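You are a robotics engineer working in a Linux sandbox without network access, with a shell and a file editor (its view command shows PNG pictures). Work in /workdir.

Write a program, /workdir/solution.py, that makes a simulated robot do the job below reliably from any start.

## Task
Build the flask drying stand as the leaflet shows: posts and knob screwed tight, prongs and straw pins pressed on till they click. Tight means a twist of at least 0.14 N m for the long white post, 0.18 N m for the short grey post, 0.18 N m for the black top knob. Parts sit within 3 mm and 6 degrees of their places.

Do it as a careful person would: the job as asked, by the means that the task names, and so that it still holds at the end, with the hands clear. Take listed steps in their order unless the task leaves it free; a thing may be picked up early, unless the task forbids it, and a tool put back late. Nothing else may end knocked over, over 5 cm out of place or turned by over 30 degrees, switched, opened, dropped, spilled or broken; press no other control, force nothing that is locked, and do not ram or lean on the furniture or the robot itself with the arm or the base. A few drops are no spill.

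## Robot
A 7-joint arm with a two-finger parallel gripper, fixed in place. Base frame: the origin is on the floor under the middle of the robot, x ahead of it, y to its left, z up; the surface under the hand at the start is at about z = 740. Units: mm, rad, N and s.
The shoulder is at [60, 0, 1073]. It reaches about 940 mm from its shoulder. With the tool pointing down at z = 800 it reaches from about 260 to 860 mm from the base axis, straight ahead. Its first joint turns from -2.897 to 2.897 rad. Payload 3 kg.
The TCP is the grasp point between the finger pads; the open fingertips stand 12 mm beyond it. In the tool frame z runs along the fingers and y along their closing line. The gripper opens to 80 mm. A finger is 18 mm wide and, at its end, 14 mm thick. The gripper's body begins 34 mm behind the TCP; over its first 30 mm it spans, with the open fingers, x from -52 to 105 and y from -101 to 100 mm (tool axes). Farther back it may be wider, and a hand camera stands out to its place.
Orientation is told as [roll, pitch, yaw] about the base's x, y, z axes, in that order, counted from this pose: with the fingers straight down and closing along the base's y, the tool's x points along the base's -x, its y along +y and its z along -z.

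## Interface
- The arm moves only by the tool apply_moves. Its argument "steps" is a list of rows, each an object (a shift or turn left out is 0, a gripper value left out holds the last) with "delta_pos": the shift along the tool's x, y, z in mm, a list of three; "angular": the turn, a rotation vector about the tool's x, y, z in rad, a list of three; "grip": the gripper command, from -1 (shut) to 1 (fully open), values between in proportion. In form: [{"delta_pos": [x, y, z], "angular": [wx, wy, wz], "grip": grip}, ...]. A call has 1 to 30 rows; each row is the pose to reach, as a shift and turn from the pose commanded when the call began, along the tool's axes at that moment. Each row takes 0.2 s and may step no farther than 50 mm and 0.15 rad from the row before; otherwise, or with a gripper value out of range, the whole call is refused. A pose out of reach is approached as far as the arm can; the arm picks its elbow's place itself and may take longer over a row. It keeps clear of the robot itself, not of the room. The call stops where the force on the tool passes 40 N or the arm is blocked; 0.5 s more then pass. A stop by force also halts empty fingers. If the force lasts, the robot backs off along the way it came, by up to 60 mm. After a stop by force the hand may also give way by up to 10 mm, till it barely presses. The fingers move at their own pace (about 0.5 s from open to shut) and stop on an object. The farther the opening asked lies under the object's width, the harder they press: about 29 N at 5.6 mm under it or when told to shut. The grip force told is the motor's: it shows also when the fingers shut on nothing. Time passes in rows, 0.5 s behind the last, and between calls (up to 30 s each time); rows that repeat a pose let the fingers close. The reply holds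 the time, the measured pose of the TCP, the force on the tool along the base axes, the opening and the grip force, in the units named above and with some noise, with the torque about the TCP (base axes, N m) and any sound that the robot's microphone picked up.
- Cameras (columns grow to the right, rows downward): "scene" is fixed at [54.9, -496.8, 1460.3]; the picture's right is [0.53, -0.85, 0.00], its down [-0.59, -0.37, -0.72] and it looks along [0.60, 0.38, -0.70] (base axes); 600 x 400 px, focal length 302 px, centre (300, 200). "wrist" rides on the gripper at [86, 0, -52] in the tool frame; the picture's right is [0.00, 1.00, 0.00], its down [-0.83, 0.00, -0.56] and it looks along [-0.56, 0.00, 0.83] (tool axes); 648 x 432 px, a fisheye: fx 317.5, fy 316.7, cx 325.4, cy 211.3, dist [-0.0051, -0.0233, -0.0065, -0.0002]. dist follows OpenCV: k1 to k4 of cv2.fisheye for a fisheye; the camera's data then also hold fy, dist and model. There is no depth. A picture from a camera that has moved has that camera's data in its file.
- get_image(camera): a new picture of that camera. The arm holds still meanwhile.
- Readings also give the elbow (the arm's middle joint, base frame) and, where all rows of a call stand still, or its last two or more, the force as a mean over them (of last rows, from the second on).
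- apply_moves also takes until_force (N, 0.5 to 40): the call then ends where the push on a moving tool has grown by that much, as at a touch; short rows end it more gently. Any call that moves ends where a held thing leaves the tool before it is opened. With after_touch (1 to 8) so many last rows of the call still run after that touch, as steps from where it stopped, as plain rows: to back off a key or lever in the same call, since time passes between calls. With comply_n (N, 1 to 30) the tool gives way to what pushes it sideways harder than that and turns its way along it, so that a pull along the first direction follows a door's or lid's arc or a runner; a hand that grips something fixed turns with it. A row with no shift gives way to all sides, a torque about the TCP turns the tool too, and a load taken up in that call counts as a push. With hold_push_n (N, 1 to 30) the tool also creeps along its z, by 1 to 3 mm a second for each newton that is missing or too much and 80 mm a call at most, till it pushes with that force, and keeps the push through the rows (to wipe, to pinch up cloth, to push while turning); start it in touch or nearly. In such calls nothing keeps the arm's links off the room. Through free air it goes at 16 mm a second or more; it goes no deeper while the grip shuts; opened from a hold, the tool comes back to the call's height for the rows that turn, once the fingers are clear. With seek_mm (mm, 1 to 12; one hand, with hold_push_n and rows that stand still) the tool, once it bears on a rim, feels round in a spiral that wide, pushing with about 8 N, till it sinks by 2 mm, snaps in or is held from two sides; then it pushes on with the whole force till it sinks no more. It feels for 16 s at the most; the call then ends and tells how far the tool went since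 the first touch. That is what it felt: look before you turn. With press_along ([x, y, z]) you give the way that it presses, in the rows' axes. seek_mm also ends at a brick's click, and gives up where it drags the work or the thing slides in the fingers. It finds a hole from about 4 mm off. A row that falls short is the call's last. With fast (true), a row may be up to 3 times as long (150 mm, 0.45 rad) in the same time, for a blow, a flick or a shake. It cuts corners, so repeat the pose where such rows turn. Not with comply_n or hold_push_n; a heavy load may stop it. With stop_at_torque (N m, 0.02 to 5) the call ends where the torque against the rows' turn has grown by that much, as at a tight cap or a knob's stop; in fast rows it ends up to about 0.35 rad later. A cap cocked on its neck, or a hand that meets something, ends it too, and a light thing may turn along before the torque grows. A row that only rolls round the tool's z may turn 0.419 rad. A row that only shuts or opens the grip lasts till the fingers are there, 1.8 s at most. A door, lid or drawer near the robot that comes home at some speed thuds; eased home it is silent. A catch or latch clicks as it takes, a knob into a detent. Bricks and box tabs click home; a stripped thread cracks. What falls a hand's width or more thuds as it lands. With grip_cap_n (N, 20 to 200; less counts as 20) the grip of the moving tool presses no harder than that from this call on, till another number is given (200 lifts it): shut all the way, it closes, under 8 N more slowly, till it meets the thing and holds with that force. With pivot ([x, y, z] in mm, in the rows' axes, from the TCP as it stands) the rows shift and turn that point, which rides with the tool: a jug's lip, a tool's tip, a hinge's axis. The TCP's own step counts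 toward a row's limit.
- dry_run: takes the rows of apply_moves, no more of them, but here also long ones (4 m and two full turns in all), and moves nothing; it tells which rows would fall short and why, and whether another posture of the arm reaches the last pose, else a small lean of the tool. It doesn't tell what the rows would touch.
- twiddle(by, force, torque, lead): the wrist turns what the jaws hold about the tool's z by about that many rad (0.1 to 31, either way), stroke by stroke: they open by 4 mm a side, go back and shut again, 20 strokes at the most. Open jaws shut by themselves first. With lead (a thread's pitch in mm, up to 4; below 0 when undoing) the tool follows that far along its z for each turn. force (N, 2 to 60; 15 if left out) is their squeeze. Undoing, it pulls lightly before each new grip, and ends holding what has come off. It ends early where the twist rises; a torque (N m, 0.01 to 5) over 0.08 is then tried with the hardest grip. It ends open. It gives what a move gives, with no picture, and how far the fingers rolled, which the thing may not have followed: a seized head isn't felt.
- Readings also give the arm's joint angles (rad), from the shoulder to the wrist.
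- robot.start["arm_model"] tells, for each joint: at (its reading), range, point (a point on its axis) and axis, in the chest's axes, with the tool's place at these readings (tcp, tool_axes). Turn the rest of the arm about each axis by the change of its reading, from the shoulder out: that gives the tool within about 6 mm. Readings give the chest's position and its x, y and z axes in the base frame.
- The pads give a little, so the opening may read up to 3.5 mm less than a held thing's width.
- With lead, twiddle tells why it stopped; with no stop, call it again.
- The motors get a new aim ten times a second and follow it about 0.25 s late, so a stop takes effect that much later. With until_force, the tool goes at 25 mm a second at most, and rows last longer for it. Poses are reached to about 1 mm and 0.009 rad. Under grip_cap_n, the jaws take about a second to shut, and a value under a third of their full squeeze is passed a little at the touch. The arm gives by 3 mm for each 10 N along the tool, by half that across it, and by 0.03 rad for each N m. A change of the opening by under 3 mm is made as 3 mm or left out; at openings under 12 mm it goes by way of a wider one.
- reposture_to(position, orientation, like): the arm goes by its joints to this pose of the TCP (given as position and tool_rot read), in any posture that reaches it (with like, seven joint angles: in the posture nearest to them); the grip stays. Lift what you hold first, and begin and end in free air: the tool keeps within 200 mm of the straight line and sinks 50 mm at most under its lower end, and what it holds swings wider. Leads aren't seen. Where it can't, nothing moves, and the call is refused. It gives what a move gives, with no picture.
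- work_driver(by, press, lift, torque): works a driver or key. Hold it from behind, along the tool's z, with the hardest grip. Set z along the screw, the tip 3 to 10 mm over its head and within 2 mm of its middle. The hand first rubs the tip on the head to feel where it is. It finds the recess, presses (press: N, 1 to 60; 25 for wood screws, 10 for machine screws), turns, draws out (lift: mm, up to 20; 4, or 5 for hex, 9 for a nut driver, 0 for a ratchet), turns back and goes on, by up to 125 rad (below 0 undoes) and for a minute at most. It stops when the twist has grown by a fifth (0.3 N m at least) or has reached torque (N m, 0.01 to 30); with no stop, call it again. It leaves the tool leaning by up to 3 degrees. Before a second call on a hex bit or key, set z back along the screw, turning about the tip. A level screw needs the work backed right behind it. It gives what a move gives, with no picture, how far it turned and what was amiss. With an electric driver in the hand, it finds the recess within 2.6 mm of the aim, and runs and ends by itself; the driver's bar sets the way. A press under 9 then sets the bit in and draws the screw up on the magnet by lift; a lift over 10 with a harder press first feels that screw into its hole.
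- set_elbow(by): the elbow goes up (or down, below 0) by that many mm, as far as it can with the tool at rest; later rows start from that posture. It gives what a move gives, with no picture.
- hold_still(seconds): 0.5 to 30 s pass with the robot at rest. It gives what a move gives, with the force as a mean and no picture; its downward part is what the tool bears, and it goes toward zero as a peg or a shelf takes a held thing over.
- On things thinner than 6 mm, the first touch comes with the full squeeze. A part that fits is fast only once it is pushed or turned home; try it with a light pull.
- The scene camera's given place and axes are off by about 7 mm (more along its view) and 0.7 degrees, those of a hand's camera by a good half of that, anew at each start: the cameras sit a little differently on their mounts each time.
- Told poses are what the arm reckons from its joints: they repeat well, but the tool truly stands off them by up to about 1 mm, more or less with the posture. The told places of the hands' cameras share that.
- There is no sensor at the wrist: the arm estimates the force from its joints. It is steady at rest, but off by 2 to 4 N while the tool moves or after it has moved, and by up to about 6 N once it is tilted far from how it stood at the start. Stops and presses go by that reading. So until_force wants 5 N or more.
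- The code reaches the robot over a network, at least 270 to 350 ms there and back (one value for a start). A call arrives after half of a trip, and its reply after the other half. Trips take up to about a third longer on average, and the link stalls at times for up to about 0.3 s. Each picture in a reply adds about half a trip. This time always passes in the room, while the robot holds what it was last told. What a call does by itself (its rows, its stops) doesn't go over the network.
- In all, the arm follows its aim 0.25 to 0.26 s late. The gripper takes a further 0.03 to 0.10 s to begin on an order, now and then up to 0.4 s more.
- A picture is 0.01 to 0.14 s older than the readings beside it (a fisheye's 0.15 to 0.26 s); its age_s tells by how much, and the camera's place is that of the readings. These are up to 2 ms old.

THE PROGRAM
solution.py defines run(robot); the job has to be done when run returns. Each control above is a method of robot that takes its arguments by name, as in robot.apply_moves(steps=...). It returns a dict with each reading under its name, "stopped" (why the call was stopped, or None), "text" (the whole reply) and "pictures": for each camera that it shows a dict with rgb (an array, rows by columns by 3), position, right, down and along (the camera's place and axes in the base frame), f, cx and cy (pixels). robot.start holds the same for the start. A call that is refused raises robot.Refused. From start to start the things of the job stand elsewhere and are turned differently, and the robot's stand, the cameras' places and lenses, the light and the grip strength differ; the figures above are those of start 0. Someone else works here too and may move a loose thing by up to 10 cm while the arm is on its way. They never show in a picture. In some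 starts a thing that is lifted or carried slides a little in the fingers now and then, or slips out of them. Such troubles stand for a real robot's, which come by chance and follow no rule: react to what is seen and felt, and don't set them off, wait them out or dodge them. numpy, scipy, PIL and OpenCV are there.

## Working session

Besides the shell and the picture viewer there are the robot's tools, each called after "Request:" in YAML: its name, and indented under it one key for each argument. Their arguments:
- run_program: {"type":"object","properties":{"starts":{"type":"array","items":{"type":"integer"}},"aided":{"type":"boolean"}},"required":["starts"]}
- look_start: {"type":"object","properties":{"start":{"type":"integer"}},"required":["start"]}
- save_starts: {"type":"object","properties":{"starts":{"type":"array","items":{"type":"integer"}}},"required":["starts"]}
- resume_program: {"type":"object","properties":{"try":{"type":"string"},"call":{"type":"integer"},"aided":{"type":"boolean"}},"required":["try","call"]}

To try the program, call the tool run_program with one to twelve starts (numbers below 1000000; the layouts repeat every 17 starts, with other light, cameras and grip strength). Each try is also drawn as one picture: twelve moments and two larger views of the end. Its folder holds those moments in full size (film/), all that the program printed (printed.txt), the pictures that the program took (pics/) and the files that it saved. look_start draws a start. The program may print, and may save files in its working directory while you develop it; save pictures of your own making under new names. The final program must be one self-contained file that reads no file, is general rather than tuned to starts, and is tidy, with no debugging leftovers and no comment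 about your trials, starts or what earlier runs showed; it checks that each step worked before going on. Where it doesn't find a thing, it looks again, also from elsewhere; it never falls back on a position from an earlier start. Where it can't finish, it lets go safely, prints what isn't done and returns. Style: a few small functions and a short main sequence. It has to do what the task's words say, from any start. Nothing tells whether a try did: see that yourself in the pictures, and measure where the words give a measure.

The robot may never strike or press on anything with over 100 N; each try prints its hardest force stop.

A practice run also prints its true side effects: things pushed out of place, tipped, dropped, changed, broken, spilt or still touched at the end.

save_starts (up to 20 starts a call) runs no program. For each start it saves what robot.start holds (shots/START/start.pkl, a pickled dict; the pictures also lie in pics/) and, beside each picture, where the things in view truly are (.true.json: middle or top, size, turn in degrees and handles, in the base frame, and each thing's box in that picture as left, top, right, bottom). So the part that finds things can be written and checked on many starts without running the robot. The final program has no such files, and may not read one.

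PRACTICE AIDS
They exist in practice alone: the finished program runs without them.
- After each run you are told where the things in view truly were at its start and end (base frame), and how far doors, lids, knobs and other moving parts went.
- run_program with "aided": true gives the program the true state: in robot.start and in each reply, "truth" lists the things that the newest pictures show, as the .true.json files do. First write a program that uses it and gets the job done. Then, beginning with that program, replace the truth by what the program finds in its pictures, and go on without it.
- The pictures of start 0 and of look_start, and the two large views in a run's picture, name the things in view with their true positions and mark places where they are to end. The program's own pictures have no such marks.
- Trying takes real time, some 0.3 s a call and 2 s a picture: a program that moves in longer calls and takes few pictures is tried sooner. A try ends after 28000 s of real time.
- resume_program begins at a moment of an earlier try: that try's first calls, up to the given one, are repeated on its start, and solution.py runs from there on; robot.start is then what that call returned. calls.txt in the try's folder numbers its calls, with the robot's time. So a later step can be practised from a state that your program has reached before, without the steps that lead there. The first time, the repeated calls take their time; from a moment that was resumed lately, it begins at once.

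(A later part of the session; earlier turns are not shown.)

Request:
run_program:
  starts: [40,42,43,44,45,46,47,48,49,50,52,53]

```text
start 40: the program ran to its end; ended at 1303 s after 735 calls; force stops 0; side effects: none; picture: runs/031_start40/film.png
truly, at the start (base frame, mm): white drip tray middle [557.0, 87.0, 750.0], turned 35.0 degrees; green prong tip middle [534.0, 332.0, 752.0], turned -91.0 degrees; green prong tip middle [550.0, 271.0, 752.0], turned 81.0 degrees; green prong tip middle [640.0, -69.0, 752.0], turned -140.0 degrees; green prong tip middle [533.0, -37.0, 752.0], turned 135.0 degrees; brush cup middle [654.0, 229.0, 776.0], turned -137.0 degrees; green lid dish middle [619.0, -240.0, 750.0], turned -93.0 degrees; seal hanger middle [468.0, -155.0, 750.0], turned 84.0 degrees; flask prong middle [635.0, 405.0, 809.0], turned 126.0 degrees; flask prong middle [916.0, 269.0, 809.0], turned 95.0 degrees; flask prong middle [608.0, -139.0, 809.0], turned 13.0 degrees; flask prong middle [835.0, -373.0, 809.0], turned -4.0 degrees; straw pin middle [846.0, 150.0, 790.0], turned -72.0 degrees; straw pin middle [851.0, 237.0, 790.0], turned -93.0 degrees; long white post middle [615.0, -420.0, 795.0], turned -40.0 degrees; short grey post middle [510.0, -372.0, 782.0], turned -150.0 degrees
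truly, at the end (base frame, mm): white drip tray middle [734.0, -70.0, 758.0], turned -90.0 degrees; green prong tip middle [731.0, 42.0, 918.0], turned -124.0 degrees; green prong tip middle [821.0, 42.0, 918.0], turned 3.0 degrees; green prong tip middle [821.0, -182.0, 918.0], turned 141.0 degrees; brush cup middle [726.0, -69.0, 814.0], turned -164.0 degrees; green lid dish middle [816.0, -70.0, 866.0], turned -105.0 degrees; seal hanger middle [822.0, -80.0, 938.0], turned 32.0 degrees; flask prong middle [821.0, 42.0, 848.0], turned 15.0 degrees; flask prong middle [731.0, 42.0, 848.0], turned 82.0 degrees; flask prong middle [731.0, -182.0, 848.0], turned 42.0 degrees; flask prong middle [821.0, -182.0, 848.0], turned 139.0 degrees; straw pin middle [718.0, -126.0, 828.0], turned 74.0 degrees; straw pin middle [718.0, -14.0, 828.0], turned -160.0 degrees; long white post middle [816.0, -70.0, 833.0], turned -58.0 degrees; short grey post middle [816.0, -70.0, 918.0], turned -145.0 degrees; black top knob middle [816.0, -70.0, 959.0], turned -89.0 degrees
Setback: the prong tip is not where it was.
The stand is built.

start 42: the program ran to its end; ended at 1168 s after 638 calls; force stops 0; side effects: none; picture: runs/031_start42/film.png
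truly, at the start (base frame, mm): white drip tray middle [432.0, 141.0, 750.0], turned 68.0 degrees; green prong tip middle [693.0, 272.0, 752.0], turned 66.0 degrees; green prong tip middle [593.0, 458.0, 752.0], turned -8.0 degrees; green prong tip middle [554.0, -6.0, 752.0], turned -79.0 degrees; green prong tip middle [442.0, -45.0, 752.0], turned -87.0 degrees; brush cup middle [594.0, 363.0, 776.0], turned -86.0 degrees; green lid dish middle [555.0, -145.0, 750.0], turned -90.0 degrees; seal hanger middle [812.0, -329.0, 750.0], turned 69.0 degrees; flask prong middle [916.0, 308.0, 809.0], turned 107.0 degrees; flask prong middle [844.0, 336.0, 809.0], turned 1.0 degrees; flask prong middle [747.0, -202.0, 809.0], turned -92.0 degrees; flask prong middle [467.0, -184.0, 809.0], turned -64.0 degrees; straw pin middle [591.0, 253.0, 790.0], turned -97.0 degrees; straw pin middle [622.0, 301.0, 790.0], turned -95.0 degrees; long white post middle [523.0, -320.0, 795.0], turned -111.0 degrees; short grey post middle [716.0, -409.0, 782.0], turned -30.0 degrees
truly, at the end (base frame, mm): white drip tray middle [681.0, 80.0, 758.0], turned -90.0 degrees; green prong tip middle [770.0, 192.0, 918.0], turned 129.0 degrees; green prong tip middle [680.0, 192.0, 918.0], turned -30.0 degrees; green prong tip middle [771.0, -31.0, 918.0], turned -40.0 degrees; green prong tip middle [681.0, -32.0, 918.0], turned -70.0 degrees; brush cup middle [675.0, 81.0, 814.0], turned -62.0 degrees; green lid dish middle [765.0, 80.0, 866.0], turned -67.0 degrees; seal hanger middle [754.0, 81.0, 938.0], turned -90.0 degrees; flask prong middle [680.0, 192.0, 848.0], turned -130.0 degrees; flask prong middle [770.0, 193.0, 848.0], turned -127.0 degrees; flask prong middle [771.0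, -31.0, 848.0], turned 2.0 degrees; flask prong middle [681.0, -32.0, 848.0], turned -24.0 degrees; straw pin middle [668.0, 24.0, 828.0], turned -82.0 degrees; straw pin middle [668.0, 136.0, 828.0], turned -172.0 degrees; long white post middle [766.0, 81.0, 833.0], turned -70.0 degrees; short grey post middle [766.0, 81.0, 918.0], turned -10.0 degrees
Setback: the prong tip is not where it was.
The stand is built.

start 43: the program ran to its end; ended at 1143 s after 691 calls; force stops 0; side effects: none; picture: runs/031_start43/film.png
truly, at the start (base frame, mm): white drip tray middle [503.0, -12.0, 750.0], turned -76.0 degrees; green prong tip middle [715.0, 208.0, 752.0], turned -42.0 degrees; green prong tip middle [863.0, 26.0, 752.0], turned 60.0 degrees; green prong tip middle [790.0, -401.0, 752.0], turned 168.0 degrees; green prong tip middle [643.0, -421.0, 752.0], turned 92.0 degrees; brush cup middle [699.0, 311.0, 776.0], turned -162.0 degrees; green lid dish middle [722.0, -564.0, 750.0], turned 37.0 degrees; seal hanger middle [462.0, -549.0, 750.0], turned 10.0 degrees; flask prong middle [431.0, 154.0, 809.0], turned -15.0 degrees; flask prong middle [841.0, 129.0, 809.0], turned -30.0 degrees; flask prong middle [711.0, -431.0, 809.0], turned 17.0 degrees; flask prong middle [475.0, -335.0, 809.0], turned 16.0 degrees; straw pin middle [761.0, 107.0, 790.0], turned -96.0 degrees; straw pin middle [714.0, 149.0, 790.0], turned -121.0 degrees; long white post middle [644.0, -305.0, 795.0], turned 5.0 degrees; short grey post middle [551.0, -240.0, 782.0], turned -133.0 degrees
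truly, at the end (base frame, mm): white drip tray middle [684.0, -119.0, 758.0], turned -90.0 degrees; green prong tip middle [680.0, -7.0, 918.0], turned -50.0 degrees; green prong tip middle [771.0, -8.0, 918.0], turned 18.0 degrees; green prong tip middle [770.0, -232.0, 918.0], turned -162.0 degrees; green prong tip middle [680.0, -231.0, 918.0], turned 115.0 degrees; brush cup middle [675.0, -120.0, 814.0], turned -149.0 degrees; green lid dish middle [765.0, -119.0, 866.0], turned 158.0 degrees; seal hanger middle [771.0, -131.0, 938.0], turned 29.0 degrees; flask prong middle [680.0, -8.0, 848.0], turned -59.0 degrees; flask prong middle [770.0, -8.0, 848.0], turned 19.0 degrees; flask prong middle [770.0, -232.0, 848.0], turned -8.0 degrees; flask prong middle [680.0, -232.0, 848.0], turned 74.0 degrees; straw pin middle [667.0, -175.0, 828.0], turned -38.0 degrees; straw pin middle [667.0, -64.0, 828.0], turned 180.0 degrees; long white post middle [765.0, -120.0, 833.0], turned 23.0 degrees; short grey post middle [765.0, -120.0, 918.0], turned -170.0 degrees
Setback: the prong tip is not where it was.
The stand is built.

start 44: the program ran to its end; ended at 1247 s after 682 calls; force stops 0; side effects: none; picture: runs/031_start44/film.png
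truly, at the start (base frame, mm): white drip tray middle [466.0, 69.0, 750.0], turned -172.0 degrees; green prong tip middle [798.0, 91.0, 752.0], turned 66.0 degrees; green prong tip middle [594.0, -208.0, 752.0], turned -169.0 degrees; green prong tip middle [562.0, -288.0, 752.0], turned -11.0 degrees; green prong tip middle [787.0, -504.0, 752.0], turned -13.0 degrees; brush cup middle [856.0, -24.0, 776.0], turned -107.0 degrees; green lid dish middle [486.0, -422.0, 750.0], turned -44.0 degrees; seal hanger middle [656.0, -520.0, 750.0], turned -6.0 degrees; flask prong middle [668.0, 123.0, 809.0], turned -156.0 degrees; flask prong middle [800.0, 216.0, 809.0], turned 146.0 degrees; flask prong middle [906.0, -275.0, 809.0], turned 65.0 degrees; flask prong middle [640.0, -618.0, 809.0], turned 114.0 degrees; straw pin middle [763.0, -2.0, 790.0], turned -73.0 degrees; straw pin middle [803.0, 45.0, 790.0], turned -92.0 degrees; long white post middle [817.0, -427.0, 795.0], turned -83.0 degrees; short grey post middle [609.0, -118.0, 782.0], turned 23.0 degrees
truly, at the end (base frame, mm): white drip tray middle [734.0, -220.0, 758.0], turned -90.0 degrees; green prong tip middle [820.0, -108.0, 918.0], turned 21.0 degrees; green prong tip middle [730.0, -332.0, 918.0], turned 144.0 degrees; green prong tip middle [820.0, -332.0, 918.0], turned 45.0 degrees; green prong tip middle [730.0, -108.0, 918.0], turned -7.0 degrees; brush cup middle [725.0, -220.0, 814.0], turned -84.0 degrees; green lid dish middle [815.0, -219.0, 866.0], turned -16.0 degrees; seal hanger middle [821.0, -230.0, 938.0], turned 31.0 degrees; flask prong middle [730.0, -332.0, 848.0], turned -153.0 degrees; flask prong middle [730.0, -108.0, 848.0], turned 113.0 degrees; flask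 prong middle [820.0, -108.0, 848.0], turned 153.0 degrees; flask prong middle [820.0, -332.0, 848.0], turned -162.0 degrees; straw pin middle [717.0, -276.0, 828.0], turned 163.0 degrees; straw pin middle [717.0, -164.0, 828.0], turned -143.0 degrees; long white post middle [815.0, -220.0, 833.0], turned 130.0 degrees; short grey post middle [815.0, -220.0, 918.0], turned -8.0 degrees
Setback: the prong tip is not where it was.
The stand is built.

start 45: the program ran to its end; ended at 1287 s after 690 calls; force stops 0; side effects: none; picture: runs/031_start45/film.png
truly, at the start (base frame, mm): white drip tray middle [479.0, 337.0, 750.0], turned 104.0 degrees; green prong tip middle [586.0, 186.0, 752.0], turned -24.0 degrees; green prong tip middle [781.0, 304.0, 752.0], turned 133.0 degrees; green prong tip middle [731.0, -414.0, 752.0], turned -158.0 degrees; green prong tip middle [846.0, -251.0, 752.0], turned -123.0 degrees; brush cup middle [526.0, 74.0, 776.0], turned -170.0 degrees; green lid dish middle [545.0, -156.0, 750.0], turned 106.0 degrees; seal hanger middle [573.0, -529.0, 750.0], turned -105.0 degrees; flask prong middle [588.0, -50.0, 809.0], turned -99.0 degrees; flask prong middle [850.0, 362.0, 809.0], turned -23.0 degrees; flask prong middle [841.0, -353.0, 809.0], turned 119.0 degrees; flask prong middle [487.0, -305.0, 809.0], turned 1.0 degrees; straw pin middle [853.0, 81.0, 790.0], turned -57.0 degrees; straw pin middle [634.0, 286.0, 790.0], turned -121.0 degrees; long white post middle [651.0, -340.0, 795.0], turned -72.0 degrees; short grey post middle [859.0, -31.0, 782.0], turned -152.0 degrees
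truly, at the end (base frame, mm): white drip tray middle [683.0, -19.0, 758.0], turned -90.0 degrees; green prong tip middle [770.0, 93.0, 918.0], turned 43.0 degrees; green prong tip middle [680.0, 93.0, 918.0], turned 118.0 degrees; green prong tip middle [680.0, -131.0, 918.0], turned -139.0 degrees; green prong tip middle [769.0, -132.0, 918.0], turned -136.0 degrees; brush cup middle [675.0, -19.0, 814.0], turned 179.0 degrees; green lid dish middle [765.0, -19.0, 866.0], turned 112.0 degrees; seal hanger middle [770.0, -30.0, 938.0], turned 27.0 degrees; flask prong middle [680.0, 92.0, 848.0], turned -118.0 degrees; flask prong middle [770.0, 92.0, 848.0], turned -140.0 degrees; flask prong middle [770.0, -132.0, 848.0], turned -87.0 degrees; flask prong middle [680.0, -132.0, 848.0], turned 56.0 degrees; straw pin middle [667.0, -75.0, 828.0], turned -22.0 degrees; straw pin middle [667.0, 37.0, 828.0], turned 166.0 degrees; long white post middle [765.0, -20.0, 833.0], turned -44.0 degrees; short grey post middle [765.0, -20.0, 918.0], turned -163.0 degrees
Setback: the brush cup is not where it was.
The stand is built.

start 46: the program ran to its end; ended at 1034 s after 618 calls; force stops 0; side effects: none; picture: runs/031_start46/film.png
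truly, at the start (base frame, mm): white drip tray middle [406.0, 0.0, 750.0], turned -8.0 degrees; green prong tip middle [529.0, 244.0, 752.0], turned 124.0 degrees; green prong tip middle [575.0, 262.0, 752.0], turned -164.0 degrees; green prong tip middle [865.0, -247.0, 752.0], turned -109.0 degrees; green prong tip middle [535.0, -277.0, 752.0], turned -104.0 degrees; brush cup middle [438.0, 403.0, 776.0], turned 156.0 degrees; green lid dish middle [563.0, -148.0, 750.0], turned -105.0 degrees; seal hanger middle [380.0, -273.0, 750.0], turned -110.0 degrees; flask prong middle [592.0, 386.0, 809.0], turned -57.0 degrees; flask prong middle [849.0, 273.0, 809.0], turned 43.0 degrees; flask prong middle [785.0, -221.0, 809.0], turned 120.0 degrees; flask prong middle [749.0, -300.0, 809.0], turned -120.0 degrees; straw pin middle [635.0, 273.0, 790.0], turned -86.0 degrees; straw pin middle [697.0, 403.0, 790.0], turned -115.0 degrees; long white post middle [736.0, -154.0, 795.0], turned 52.0 degrees; short grey post middle [551.0, 101.0, 782.0], turned 8.0 degrees
truly, at the end (base frame, mm): white drip tray middle [682.0, 79.0, 758.0], turned -90.0 degrees; green prong tip middle [681.0, 192.0, 918.0], turned 114.0 degrees; green prong tip middle [772.0, 192.0, 918.0], turned -109.0 degrees; green prong tip middle [770.0, -32.0, 918.0], turned 68.0 degrees; green prong tip middle [680.0, -32.0, 918.0], turned -68.0 degrees; brush cup middle [676.0, 79.0, 814.0], turned 107.0 degrees; green lid dish middle [766.0, 80.0, 866.0], turned -92.0 degrees; seal hanger middle [772.0, 89.0, 938.0], turned 149.0 degrees; flask prong middle [681.0, 192.0, 848.0], turned -105.0 degrees; flask prong middle [771.0, 192.0, 848.0], turned -51.0 degrees; flask prong middle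 [770.0, -32.0, 848.0], turned 176.0 degrees; flask prong middle [680.0, -32.0, 848.0], turned -81.0 degrees; straw pin middle [668.0, 24.0, 828.0], turned -87.0 degrees; straw pin middle [668.0, 136.0, 828.0], turned 152.0 degrees; long white post middle [766.0, 80.0, 833.0], turned -30.0 degrees; short grey post middle [766.0, 80.0, 918.0], turned -24.0 degrees
The stand is built.

start 47: the program ran to its end; ended at 1227 s after 488 calls; force stops 0; side effects: none; picture: runs/031_start47/film.png
truly, at the start (base frame, mm): white drip tray middle [357.0, 454.0, 750.0], turned 133.0 degrees; green prong tip middle [604.0, 57.0, 752.0], turned 149.0 degrees; green prong tip middle [627.0, 337.0, 752.0], turned -63.0 degrees; green prong tip middle [747.0, -104.0, 752.0], turned -69.0 degrees; green prong tip middle [553.0, -264.0, 752.0], turned -32.0 degrees; brush cup middle [565.0, 531.0, 776.0], turned -121.0 degrees; green lid dish middle [478.0, 147.0, 750.0], turned 163.0 degrees; seal hanger middle [534.0, -375.0, 750.0], turned 10.0 degrees; flask prong middle [807.0, 368.0, 809.0], turned -168.0 degrees; flask prong middle [771.0, 288.0, 809.0], turned 45.0 degrees; flask prong middle [680.0, -170.0, 809.0], turned -80.0 degrees; flask prong middle [593.0, -82.0, 809.0], turned -99.0 degrees; straw pin middle [603.0, 231.0, 790.0], turned -94.0 degrees; straw pin middle [853.0, 298.0, 790.0], turned -86.0 degrees; long white post middle [854.0, 6.0, 795.0], turned 26.0 degrees; short grey post middle [832.0, -381.0, 782.0], turned -99.0 degrees
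truly, at the end (base frame, mm): white drip tray middle [684.0, 81.0, 758.0], turned -90.0 degrees; green prong tip middle [552.0, -166.0, 752.0], turned -117.0 degrees; green prong tip middle [627.0, 337.0, 752.0], turned -63.0 degrees; green prong tip middle [747.0, -104.0, 752.0], turned -69.0 degrees; green prong tip middle [553.0, -264.0, 752.0], turned -32.0 degrees; brush cup middle [565.0, 531.0, 776.0], turned -121.0 degrees; green lid dish middle [765.0, 81.0, 866.0], turned 145.0 degrees; seal hanger middle [466.0, 240.0, 750.0], turned 76.0 degrees; flask prong middle [807.0, 368.0, 809.0], turned -168.0 degrees; flask prong middle [771.0, 288.0, 809.0], turned 45.0 degrees; flask prong middle [680.0, -170.0, 809.0], turned -80.0 degrees; flask prong middle [593.0, -82.0, 809.0], turned -99.0 degrees; straw pin middle [603.0, 231.0, 790.0], turned -94.0 degrees; straw pin middle [853.0, 298.0, 790.0], turned -86.0 degrees; long white post middle [765.0, 81.0, 833.0], turned 32.0 degrees; short grey post middle [765.0, 81.0, 918.0], turned 177.0 degrees
Setback: the tray does not go into its slot.
Setback: the seal hanger is not where it was.
Setback: the seal hanger slid in the fingers.
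Setback: no seal hanger is to be seen.
Setback: no seal hanger is to be seen.
Setback: no seal hanger is to be seen.
Not done: seal hanger, top knob, brush cup, straw pin, straw pin, flask prong, flask prong, flask prong, flask prong, prong tip, prong tip, prong tip, prong tip.

start 48: the program ran to its end; ended at 1099 s after 650 calls; force stops 0; side effects: none; picture: runs/031_start48/film.png
truly, at the start (base frame, mm): white drip tray middle [486.0, 339.0, 750.0], turned 179.0 degrees; green prong tip middle [626.0, 313.0, 752.0], turned 158.0 degrees; green prong tip middle [534.0, 100.0, 752.0], turned 5.0 degrees; green prong tip middle [597.0, -391.0, 752.0], turned -71.0 degrees; green prong tip middle [506.0, -249.0, 752.0], turned 77.0 degrees; brush cup middle [774.0, 315.0, 776.0], turned 12.0 degrees; green lid dish middle [714.0, -393.0, 750.0], turned -30.0 degrees; seal hanger middle [465.0, -63.0, 750.0], turned 14.0 degrees; flask prong middle [400.0, 115.0, 809.0], turned 113.0 degrees; flask prong middle [597.0, 202.0, 809.0], turned 166.0 degrees; flask prong middle [857.0, -126.0, 809.0], turned -177.0 degrees; flask prong middle [872.0, -391.0, 809.0], turned -156.0 degrees; straw pin middle [649.0, 203.0, 790.0], turned -119.0 degrees; straw pin middle [810.0, 200.0, 790.0], turned -120.0 degrees; long white post middle [614.0, -274.0, 795.0], turned 79.0 degrees; short grey post middle [725.0, -268.0, 782.0], turned -171.0 degrees
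truly, at the end (base frame, mm): white drip tray middle [684.0, -20.0, 758.0], turned -90.0 degrees; green prong tip middle [681.0, 92.0, 918.0], turned 139.0 degrees; green prong tip middle [771.0, 92.0, 918.0], turned 50.0 degrees; green prong tip middle [680.0, -132.0, 918.0], turned -47.0 degrees; green prong tip middle [770.0, -133.0, 918.0], turned 45.0 degrees; brush cup middle [676.0, -21.0, 814.0], turned 16.0 degrees; green lid dish middle [765.0, -20.0, 866.0], turned 0.0 degrees; seal hanger middle [754.0, -21.0, 938.0], turned -90.0 degrees; flask prong middle [680.0, -132.0, 848.0], turned 114.0 degrees; flask prong middle [771.0, 92.0, 848.0], turned -158.0 degrees; flask prong middle [770.0, -132.0, 848.0], turned -18.0 degrees; flask prong middle [681.0, 92.0, 848.0], turned -130.0 degrees; straw pin middle [667.0, -76.0, 828.0], turned 101.0 degrees; straw pin middle [667.0, 36.0, 828.0], turned 178.0 degrees; long white post middle [765.0, -20.0, 833.0], turned 103.0 degrees; short grey post middle [765.0, -20.0, 918.0], turned 162.0 degrees
The stand is built.

start 49: the program ran to its end; ended at 1394 s after 727 calls; force stops 0; side effects: none; picture: runs/031_start49/film.png
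truly, at the start (base frame, mm): white drip tray middle [414.0, 188.0, 750.0], turned 81.0 degrees; green prong tip middle [624.0, 336.0, 752.0], turned -116.0 degrees; green prong tip middle [782.0, 400.0, 752.0], turned -164.0 degrees; green prong tip middle [760.0, -346.0, 752.0], turned -14.0 degrees; green prong tip middle [327.0, -115.0, 752.0], turned 122.0 degrees; brush cup middle [602.0, 467.0, 776.0], turned -40.0 degrees; green lid dish middle [505.0, -422.0, 750.0], turned -66.0 degrees; seal hanger middle [442.0, -106.0, 750.0], turned 142.0 degrees; flask prong middle [830.0, 377.0, 809.0], turned 5.0 degrees; flask prong middle [836.0, 288.0, 809.0], turned -59.0 degrees; flask prong middle [628.0, -251.0, 809.0], turned 47.0 degrees; flask prong middle [721.0, -257.0, 809.0], turned -4.0 degrees; straw pin middle [620.0, 281.0, 790.0], turned -66.0 degrees; straw pin middle [721.0, 320.0, 790.0], turned -80.0 degrees; long white post middle [743.0, -200.0, 795.0], turned 71.0 degrees; short grey post middle [744.0, -123.0, 782.0], turned -88.0 degrees
truly, at the end (base frame, mm): white drip tray middle [684.0, 80.0, 758.0], turned -90.0 degrees; green prong tip middle [771.0, 193.0, 918.0], turned -121.0 degrees; green prong tip middle [681.0, 193.0, 918.0], turned 45.0 degrees; green prong tip middle [771.0, -31.0, 918.0], turned 54.0 degrees; green prong tip middle [681.0, -32.0, 918.0], turned 121.0 degrees; brush cup middle [675.0, 80.0, 814.0], turned -83.0 degrees; green lid dish middle [766.0, 81.0, 866.0], turned -17.0 degrees; seal hanger middle [772.0, 91.0, 938.0], turned 147.0 degrees; flask prong middle [680.0, 193.0, 848.0], turned -82.0 degrees; flask prong middle [770.0, 193.0, 848.0], turned 157.0 degrees; flask prong middle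 [681.0, -31.0, 848.0], turned 89.0 degrees; flask prong middle [771.0, -31.0, 848.0], turned 94.0 degrees; straw pin middle [668.0, 25.0, 828.0], turned -42.0 degrees; straw pin middle [667.0, 137.0, 828.0], turned -153.0 degrees; long white post middle [766.0, 81.0, 833.0], turned 44.0 degrees; short grey post middle [766.0, 81.0, 918.0], turned -57.0 degrees
Setback: the flask prong slid in the fingers.
Setback: the flask prong slid in the fingers.
Setback: the flask prong slid in the fingers.
Setback: the flask prong slid in the fingers.
The stand is built.

start 50: the program ran to its end; ended at 1137 s after 660 calls; force stops 0; side effects: none; picture: runs/031_start50/film.png
truly, at the start (base frame, mm): white drip tray middle [455.0, 222.0, 750.0], turned 115.0 degrees; green prong tip middle [554.0, 82.0, 752.0], turned 1.0 degrees; green prong tip middle [707.0, 258.0, 752.0], turned -6.0 degrees; green prong tip middle [722.0, -433.0, 752.0], turned -106.0 degrees; green prong tip middle [758.0, -218.0, 752.0], turned 31.0 degrees; brush cup middle [619.0, 348.0, 776.0], turned -136.0 degrees; green lid dish middle [464.0, -33.0, 750.0], turned 110.0 degrees; seal hanger middle [632.0, -281.0, 750.0], turned 1.0 degrees; flask prong middle [695.0, 340.0, 809.0], turned -161.0 degrees; flask prong middle [637.0, 240.0, 809.0], turned 5.0 degrees; flask prong middle [853.0, -50.0, 809.0], turned -20.0 degrees; flask prong middle [553.0, -132.0, 809.0], turned -122.0 degrees; straw pin middle [611.0, 178.0, 790.0], turned -84.0 degrees; straw pin middle [710.0, 202.0, 790.0], turned -86.0 degrees; long white post middle [846.0, -351.0, 795.0], turned -74.0 degrees; short grey post middle [469.0, -255.0, 782.0], turned -48.0 degrees
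truly, at the end (base frame, mm): white drip tray middle [681.0, -19.0, 758.0], turned -90.0 degrees; green prong tip middle [680.0, -132.0, 918.0], turned -10.0 degrees; green prong tip middle [771.0, 92.0, 918.0], turned 19.0 degrees; green prong tip middle [680.0, 92.0, 918.0], turned -65.0 degrees; green prong tip middle [770.0, -132.0, 918.0], turned 60.0 degrees; brush cup middle [676.0, -19.0, 814.0], turned -120.0 degrees; green lid dish middle [765.0, -20.0, 866.0], turned 103.0 degrees; seal hanger middle [753.0, -19.0, 938.0], turned -92.0 degrees; flask prong middle [680.0, 92.0, 848.0], turned 148.0 degrees; flask prong middle [770.0, 92.0, 848.0], turned 40.0 degrees; flask prong middle [770.0, -132.0, 848.0], turned 54.0 degrees; flask prong middle [680.0, -132.0, 848.0], turned -88.0 degrees; straw pin middle [667.0, -76.0, 828.0], turned 29.0 degrees; straw pin middle [667.0, 36.0, 828.0], turned -141.0 degrees; long white post middle [765.0, -20.0, 833.0], turned -172.0 degrees; short grey post middle [765.0, -20.0, 918.0], turned 8.0 degrees
The stand is built.

start 52: the program ran to its end; ended at 1142 s after 667 calls; force stops 0; side effects: none; picture: runs/031_start52/film.png
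truly, at the start (base frame, mm): white drip tray middle [453.0, 302.0, 750.0], turned 62.0 degrees; green prong tip middle [585.0, 50.0, 752.0], turned -109.0 degrees; green prong tip middle [615.0, 481.0, 752.0], turned -41.0 degrees; green prong tip middle [706.0, -247.0, 752.0], turned -160.0 degrees; green prong tip middle [806.0, -247.0, 752.0], turned -13.0 degrees; brush cup middle [607.0, 541.0, 776.0], turned 95.0 degrees; green lid dish middle [556.0, -157.0, 750.0], turned 163.0 degrees; seal hanger middle [739.0, -352.0, 750.0], turned 68.0 degrees; flask prong middle [894.0, 384.0, 809.0], turned 13.0 degrees; flask prong middle [481.0, 501.0, 809.0], turned -121.0 degrees; flask prong middle [586.0, -286.0, 809.0], turned -57.0 degrees; flask prong middle [710.0, -116.0, 809.0], turned 102.0 degrees; straw pin middle [801.0, 307.0, 790.0], turned -115.0 degrees; straw pin middle [676.0, 319.0, 790.0], turned -78.0 degrees; long white post middle [827.0, -354.0, 795.0], turned 80.0 degrees; short grey post middle [597.0, -15.0, 782.0], turned -132.0 degrees
truly, at the end (base frame, mm): white drip tray middle [684.0, 80.0, 758.0], turned -90.0 degrees; green prong tip middle [680.0, 192.0, 918.0], turned -96.0 degrees; green prong tip middle [770.0, 192.0, 918.0], turned -25.0 degrees; green prong tip middle [680.0, -31.0, 918.0], turned -132.0 degrees; green prong tip middle [770.0, -31.0, 918.0], turned 43.0 degrees; brush cup middle [675.0, 81.0, 814.0], turned -33.0 degrees; green lid dish middle [765.0, 81.0, 866.0], turned -173.0 degrees; seal hanger middle [771.0, 70.0, 938.0], turned 30.0 degrees; flask prong middle [680.0, 193.0, 848.0], turned -26.0 degrees; flask prong middle [770.0, 193.0, 848.0], turned -115.0 degrees; flask prong middle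 [680.0, -31.0, 848.0], turned -7.0 degrees; flask prong middle [770.0, -31.0, 848.0], turned -172.0 degrees; straw pin middle [667.0, 137.0, 828.0], turned 177.0 degrees; straw pin middle [667.0, 25.0, 828.0], turned -53.0 degrees; long white post middle [765.0, 81.0, 833.0], turned -39.0 degrees; short grey post middle [765.0, 81.0, 918.0], turned -151.0 degrees
Setback: the flask prong slid in the fingers.
The stand is built.

start 53: the program ran to its end; ended at 1182 s after 644 calls; force stops 0; side effects: none; picture: runs/031_start53/film.png
truly, at the start (base frame, mm): white drip tray middle [512.0, 319.0, 750.0], turned -81.0 degrees; green prong tip middle [499.0, 217.0, 752.0], turned -31.0 degrees; green prong tip middle [476.0, 514.0, 752.0], turned -85.0 degrees; green prong tip middle [738.0, -110.0, 752.0], turned 140.0 degrees; green prong tip middle [851.0, -205.0, 752.0], turned 14.0 degrees; brush cup middle [686.0, 497.0, 776.0], turned -89.0 degrees; green lid dish middle [510.0, -225.0, 750.0], turned -92.0 degrees; seal hanger middle [634.0, -302.0, 750.0], turned 114.0 degrees; flask prong middle [860.0, -26.0, 809.0], turned -15.0 degrees; flask prong middle [804.0, 308.0, 809.0], turned 61.0 degrees; flask prong middle [528.0, 147.0, 809.0], turned -61.0 degrees; flask prong middle [897.0, -277.0, 809.0], turned 29.0 degrees; straw pin middle [658.0, 273.0, 790.0], turned -103.0 degrees; straw pin middle [713.0, 308.0, 790.0], turned -63.0 degrees; long white post middle [600.0, -150.0, 795.0], turned 146.0 degrees; short grey post middle [829.0, -391.0, 782.0], turned -36.0 degrees
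truly, at the end (base frame, mm): white drip tray middle [683.0, 79.0, 758.0], turned -90.0 degrees; green prong tip middle [770.0, 191.0, 918.0], turned -2.0 degrees; green prong tip middle [680.0, 192.0, 918.0], turned -119.0 degrees; green prong tip middle [769.0, -32.0, 918.0], turned -162.0 degrees; green prong tip middle [678.0, -32.0, 918.0], turned -165.0 degrees; brush cup middle [674.0, 80.0, 814.0], turned -130.0 degrees; green lid dish middle [764.0, 80.0, 866.0], turned -59.0 degrees; seal hanger middle [770.0, 69.0, 938.0], turned 31.0 degrees; flask prong middle [769.0, -32.0, 848.0], turned 63.0 degrees; flask prong middle [770.0, 192.0, 848.0], turned -7.0 degrees; flask prong middle [680.0, 192.0, 848.0], turned -88.0 degrees; flask prong middle [679.0, -32.0, 848.0], turned 134.0 degrees; straw pin middle [666.0, 24.0, 828.0], turned -80.0 degrees; straw pin middle [667.0, 136.0, 828.0], turned -124.0 degrees; long white post middle [764.0, 80.0, 833.0], turned 168.0 degrees; short grey post middle [764.0, 80.0, 918.0], turned 172.0 degrees
Setback: the short grey post slipped out of the fingers.
The stand is built.
```

```bash
cd /workdir; grep -n "! \|seal hanger" runs/031_start47/log.txt | sed -E 's/ +/ /g' | cut -c1-150 | head -40; W=140 tmp/before 031_start47 "hanger slid" 22;  W=140 tmp/lg 031_start47 "> recover" 16 4
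```

```text
51:[ 38 p 16 t 67.7] < seal hanger [ 532.91 -364. 740. ] -0.35
140:[ 93 p 26 t 208.6] ! carry_out the tray does not go into its slot
177:[ 114 p 33 t 247.2] < seal hanger [ 532.68 -363.92 740. ] 1.74
456:[ 323 p 56 t 637.8] > carry_out (4, 'seal hanger')
458:[ 323 p 56 t 637.8] > pick_up ('seal hanger', array([ 532.68, -363.92, 740. ]), (0, 0), array([ 532.68, -363.92, 760.5 , -2.23, 0. ]), array([766.
467:[ 330 p 58 t 654.4] ! confirm the seal hanger is not where it was
468:[ 330 p 58 t 654.4] ! pick_up the seal hanger is not where it was
469:[ 330 p 58 t 654.4] ! fetch the seal hanger is not where it was
470:[ 330 p 58 t 654.4] ! carry_out the seal hanger is not where it was
497:[ 347 p 64 t 685.3] < seal hanger [ 484.49 -303.69 740. ] 1.88
505:[ 347 p 64 t 685.3] > carry_out (4, 'seal hanger')
507:[ 347 p 64 t 685.3] > pick_up ('seal hanger', array([ 484.49, -303.69, 740. ]), (0, 0), array([ 484.49, -303.69, 760.5 , -0.45, 0. ]), array([766.
526:[ 359 p 67 t 739.0] ! line_up the seal hanger slid in the fingers
527:[ 359 p 67 t 739.0] ! carry_out the seal hanger slid in the fingers
592:[ 404 p 86 t 877.5] > carry_out (4, 'seal hanger')
594:[ 404 p 86 t 877.5] ! fetch no seal hanger is to be seen
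595:[ 404 p 86 t 877.5] ! carry_out no seal hanger is to be seen
652:[ 444 p104 t1032.4] > carry_out (4, 'seal hanger')
654:[ 444 p104 t1032.4] ! fetch no seal hanger is to be seen
655:[ 444 p104 t1032.4] ! carry_out no seal hanger is to be seen
713:[ 485 p122 t1190.3] > carry_out (4, 'seal hanger')
715:[ 485 p122 t1190.3] ! fetch no seal hanger is to be seen
716:[ 485 p122 t1190.3] ! carry_out no seal hanger is to be seen
[ 347 p 64 t 685.3] > stand_up 
[ 347 p 64 t 685.3] > carry_out (4, 'seal hanger')
[ 347 p 64 t 685.3] > fetch 
[ 347 p 64 t 685.3] > pick_up ('seal hanger', ([ 484.49, -303.69, 740. ]), (0, 0), ([ 484.49, -303.69, 760.5 , -0.45, 0. ]), ([766.32, 81.21
[ 348 p 64 t 717.3] apply 1 [ 662.1 329.8 1081.2] [ 0. 0. -0.01] F [-1. -0. -1.] Tz -0.01 w 43.5 j [ 0.39 0.43 0.14 1.45 -0.06 1.26 0.55] 
[ 349 p 64 t 722.6] apply 22 [ 481.3 -302.6 962.2] [ 0. 0. -0.45] F [-1. 0. -0.] Tz -0.06 w 43.5 j [-0.2 0.07 -0.42 2.3 0.04 0.78 -0.2 ] 
[ 350 p 64 t 724.0] apply 3 [ 483.4 -303.5 881.7] [ 0. 0. -0.45] F [ 0. 0. -2.] Tz -0.21 w 43.5 j [-0.23 0.25 -0.39 2.33 0.17 0.6 -0.29] 
[ 351 p 65 t 724.0] pic
[ 351 p 65 t 724.0] < target [ 484.42 -303.68 740. ] 1.881
[ 352 p 65 t 726.6] apply 5 [ 484.8 -303.5 806.5] [ 0. 0. -0.45] F [-1. 2. -2.] Tz -0.01 w 43.5 j [-0.29 0.43 -0.3 2.3 0.3 0.44 -0.38] 
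[ 353 p 66 t 726.6] pic
[ 353 p 66 t 726.6] < target [ 484.65 -303.78 740. ] 1.881
[ 354 p 66 t 729.1] apply 4 [ 484.8 -303.1 773.6] [ 0. 0. -0.45] F [-2. 0. -1.] Tz -0.1 w 43.5 j [-0.33 0.52 -0.25 2.28 0.35 0.38 -0.42] 
[ 355 p 66 t 730.5] apply 2 [ 485.2 -303.2 761.5] [ 0. 0. -0.45] F [-1. -0. -2.] Tz 0.13 w 43.5 j [-0.34 0.55 -0.23 2.27 0.36 0.36 -0.43] 
[ 356 p 66 t 732.2] apply 1 [ 485.1 -303.2 761.5] [ 0. 0. -0.45] F [-1. -0. -2.] Tz 0.13 w 24.6 j [-0.34 0.55 -0.23 2.27 0.36 0.36 -0.43] 
[ 357 p 66 t 733.7] apply 3 [ 485.1 -303.3 776.6] [ 0. 0. -0.45] F [-1. 1. -1.] Tz -0.13 w 24.6 j [-0.33 0.51 -0.26 2.28 0.34 0.39 -0.41] 
[ 357 p 66 t 733.7] < fetch -0.2018925988264617 [ 0.15 -0.06 20.29]
[ 357 p 66 t 733.7] > line_up 
[ 358 p 66 t 739.0] apply 22 [ 769.6 79.9 1010.6] [-0. 0. -0.21] F [-2. -0. -1.] Tz -0.14 w 24.3 j [ 0.17 0.58 -0.08 1.4 0.04 1.17 0.3 ] 
[ 359 p 67 t 739.0] pic
[ 359 p 67 t 739.0] > see_held 
[ 359 p 67 t 739.0] < see_held False [ 0.08 0.15 28.44]
[ 359 p 67 t 739.0] ! line_up the seal hanger slid in the fingers
[ 359 p 67 t 739.0] ! carry_out the seal hanger slid in the fingers
[ 359 p 67 t 739.0] > recover 
[ 360 p 67 t 741.4] apply 4 [ 769.4 79.9 1065.8] [-0. 0. -0.21] F [-1. 2. -2.] Tz -0.21 w 24.3 j [ 0.17 0.55 -0.08 1.3 0.04 1.29 0.3 ] 
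[ 360 p 67 t 741.4] > set_aside 
[ 361 p 67 t 746.5] apply 20 [456.3 246.1 800.1] [-0. -0. 0.55] F [-1. 1. -2.] Tz -0.08 w 24.3 j [ 0.45 0.33 0.09 2.5 -0.1 0.32 0.09] 
[ 362 p 68 t 746.5] pic
[ 362 p 68 t 746.5] > see_held 
[ 362 p 68 t 746.5] < see_held True [-0.62 -0.27 28.45]
[ 363 p 68 t 748.6] apply 3 [456.4 243.6 785.2] [-0. -0. 0.55] F [ 1. 0. -1.] Tz 0.1 w 24.3 j [ 0.45 0.37 0.08 2.49 -0.12 0.28 0.09] 
[ 364 p 68 t 751.7] apply 11 {'until_force': 10} [455.1 243.5 769.4] [-0. -0. 0.55] F [ 1. 1. -1.] Tz 0.02 w 24.3 j [ 0.46 0.42 0.07 2.48 -0
[ 365 p 68 t 753.0] apply 1 [455.2 243.4 769.4] [-0. -0. 0.55] F [ 1. 1. -1.] Tz 0.01 w 44.4 j [ 0.46 0.42 0.07 2.48 -0.13 0.24 0.1 ] 
[ 366 p 68 t 754.4] apply 3 [455. 243.6 786.7] [-0. -0. 0.54] F [-1. -2. -3.] Tz -0.28 w 44.4 j [ 0.45 0.36 0.08 2.5 -0.11 0.28 0.1 ] 
[ 366 p 68 t 754.4] > take_stock 
[ 367 p 68 t 758.5] apply 16 [ 517.9 -2. 1081.1] [ 0.01 0.3 -0. ] F [-1. 2. -0.] Tz -0.02 w 44.4 j [ 0.12 -0.09 -0.13 2.1 -0.01 1.43 0.01] 
[ 368 p 68 t 759.8] apply 1 [ 517.9 -1.6 1081. ] [ 0. 0.3 -0. ] F [-1. 2. -0.] Tz -0.02 w 80.1 j [ 0.12 -0.09 -0.13 2.1 -0.01 1.43 0.01] 
[ 369 p 68 t 762.7] apply 9 [ 502.4 331.1 1081.6] [ 0. 0.3 -0.01] F [-1. 2. -1.] Tz -0.14 w 80.1 j [0.41 0.16 0.18 1.8 0.14 1.43 0.56] 
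[ 370 p 69 t 762.7] pic
[ 371 p 69 t 766.0] apply 9 [ 517.6 -0.4 1081.2] [ 0. 0.3 -0. ] F [-1. 1. -1.] Tz 0.01 w 80.1 j [ 0.1 -0.09 -0.1 2.11 -0.01 1.42 0.01] 
```

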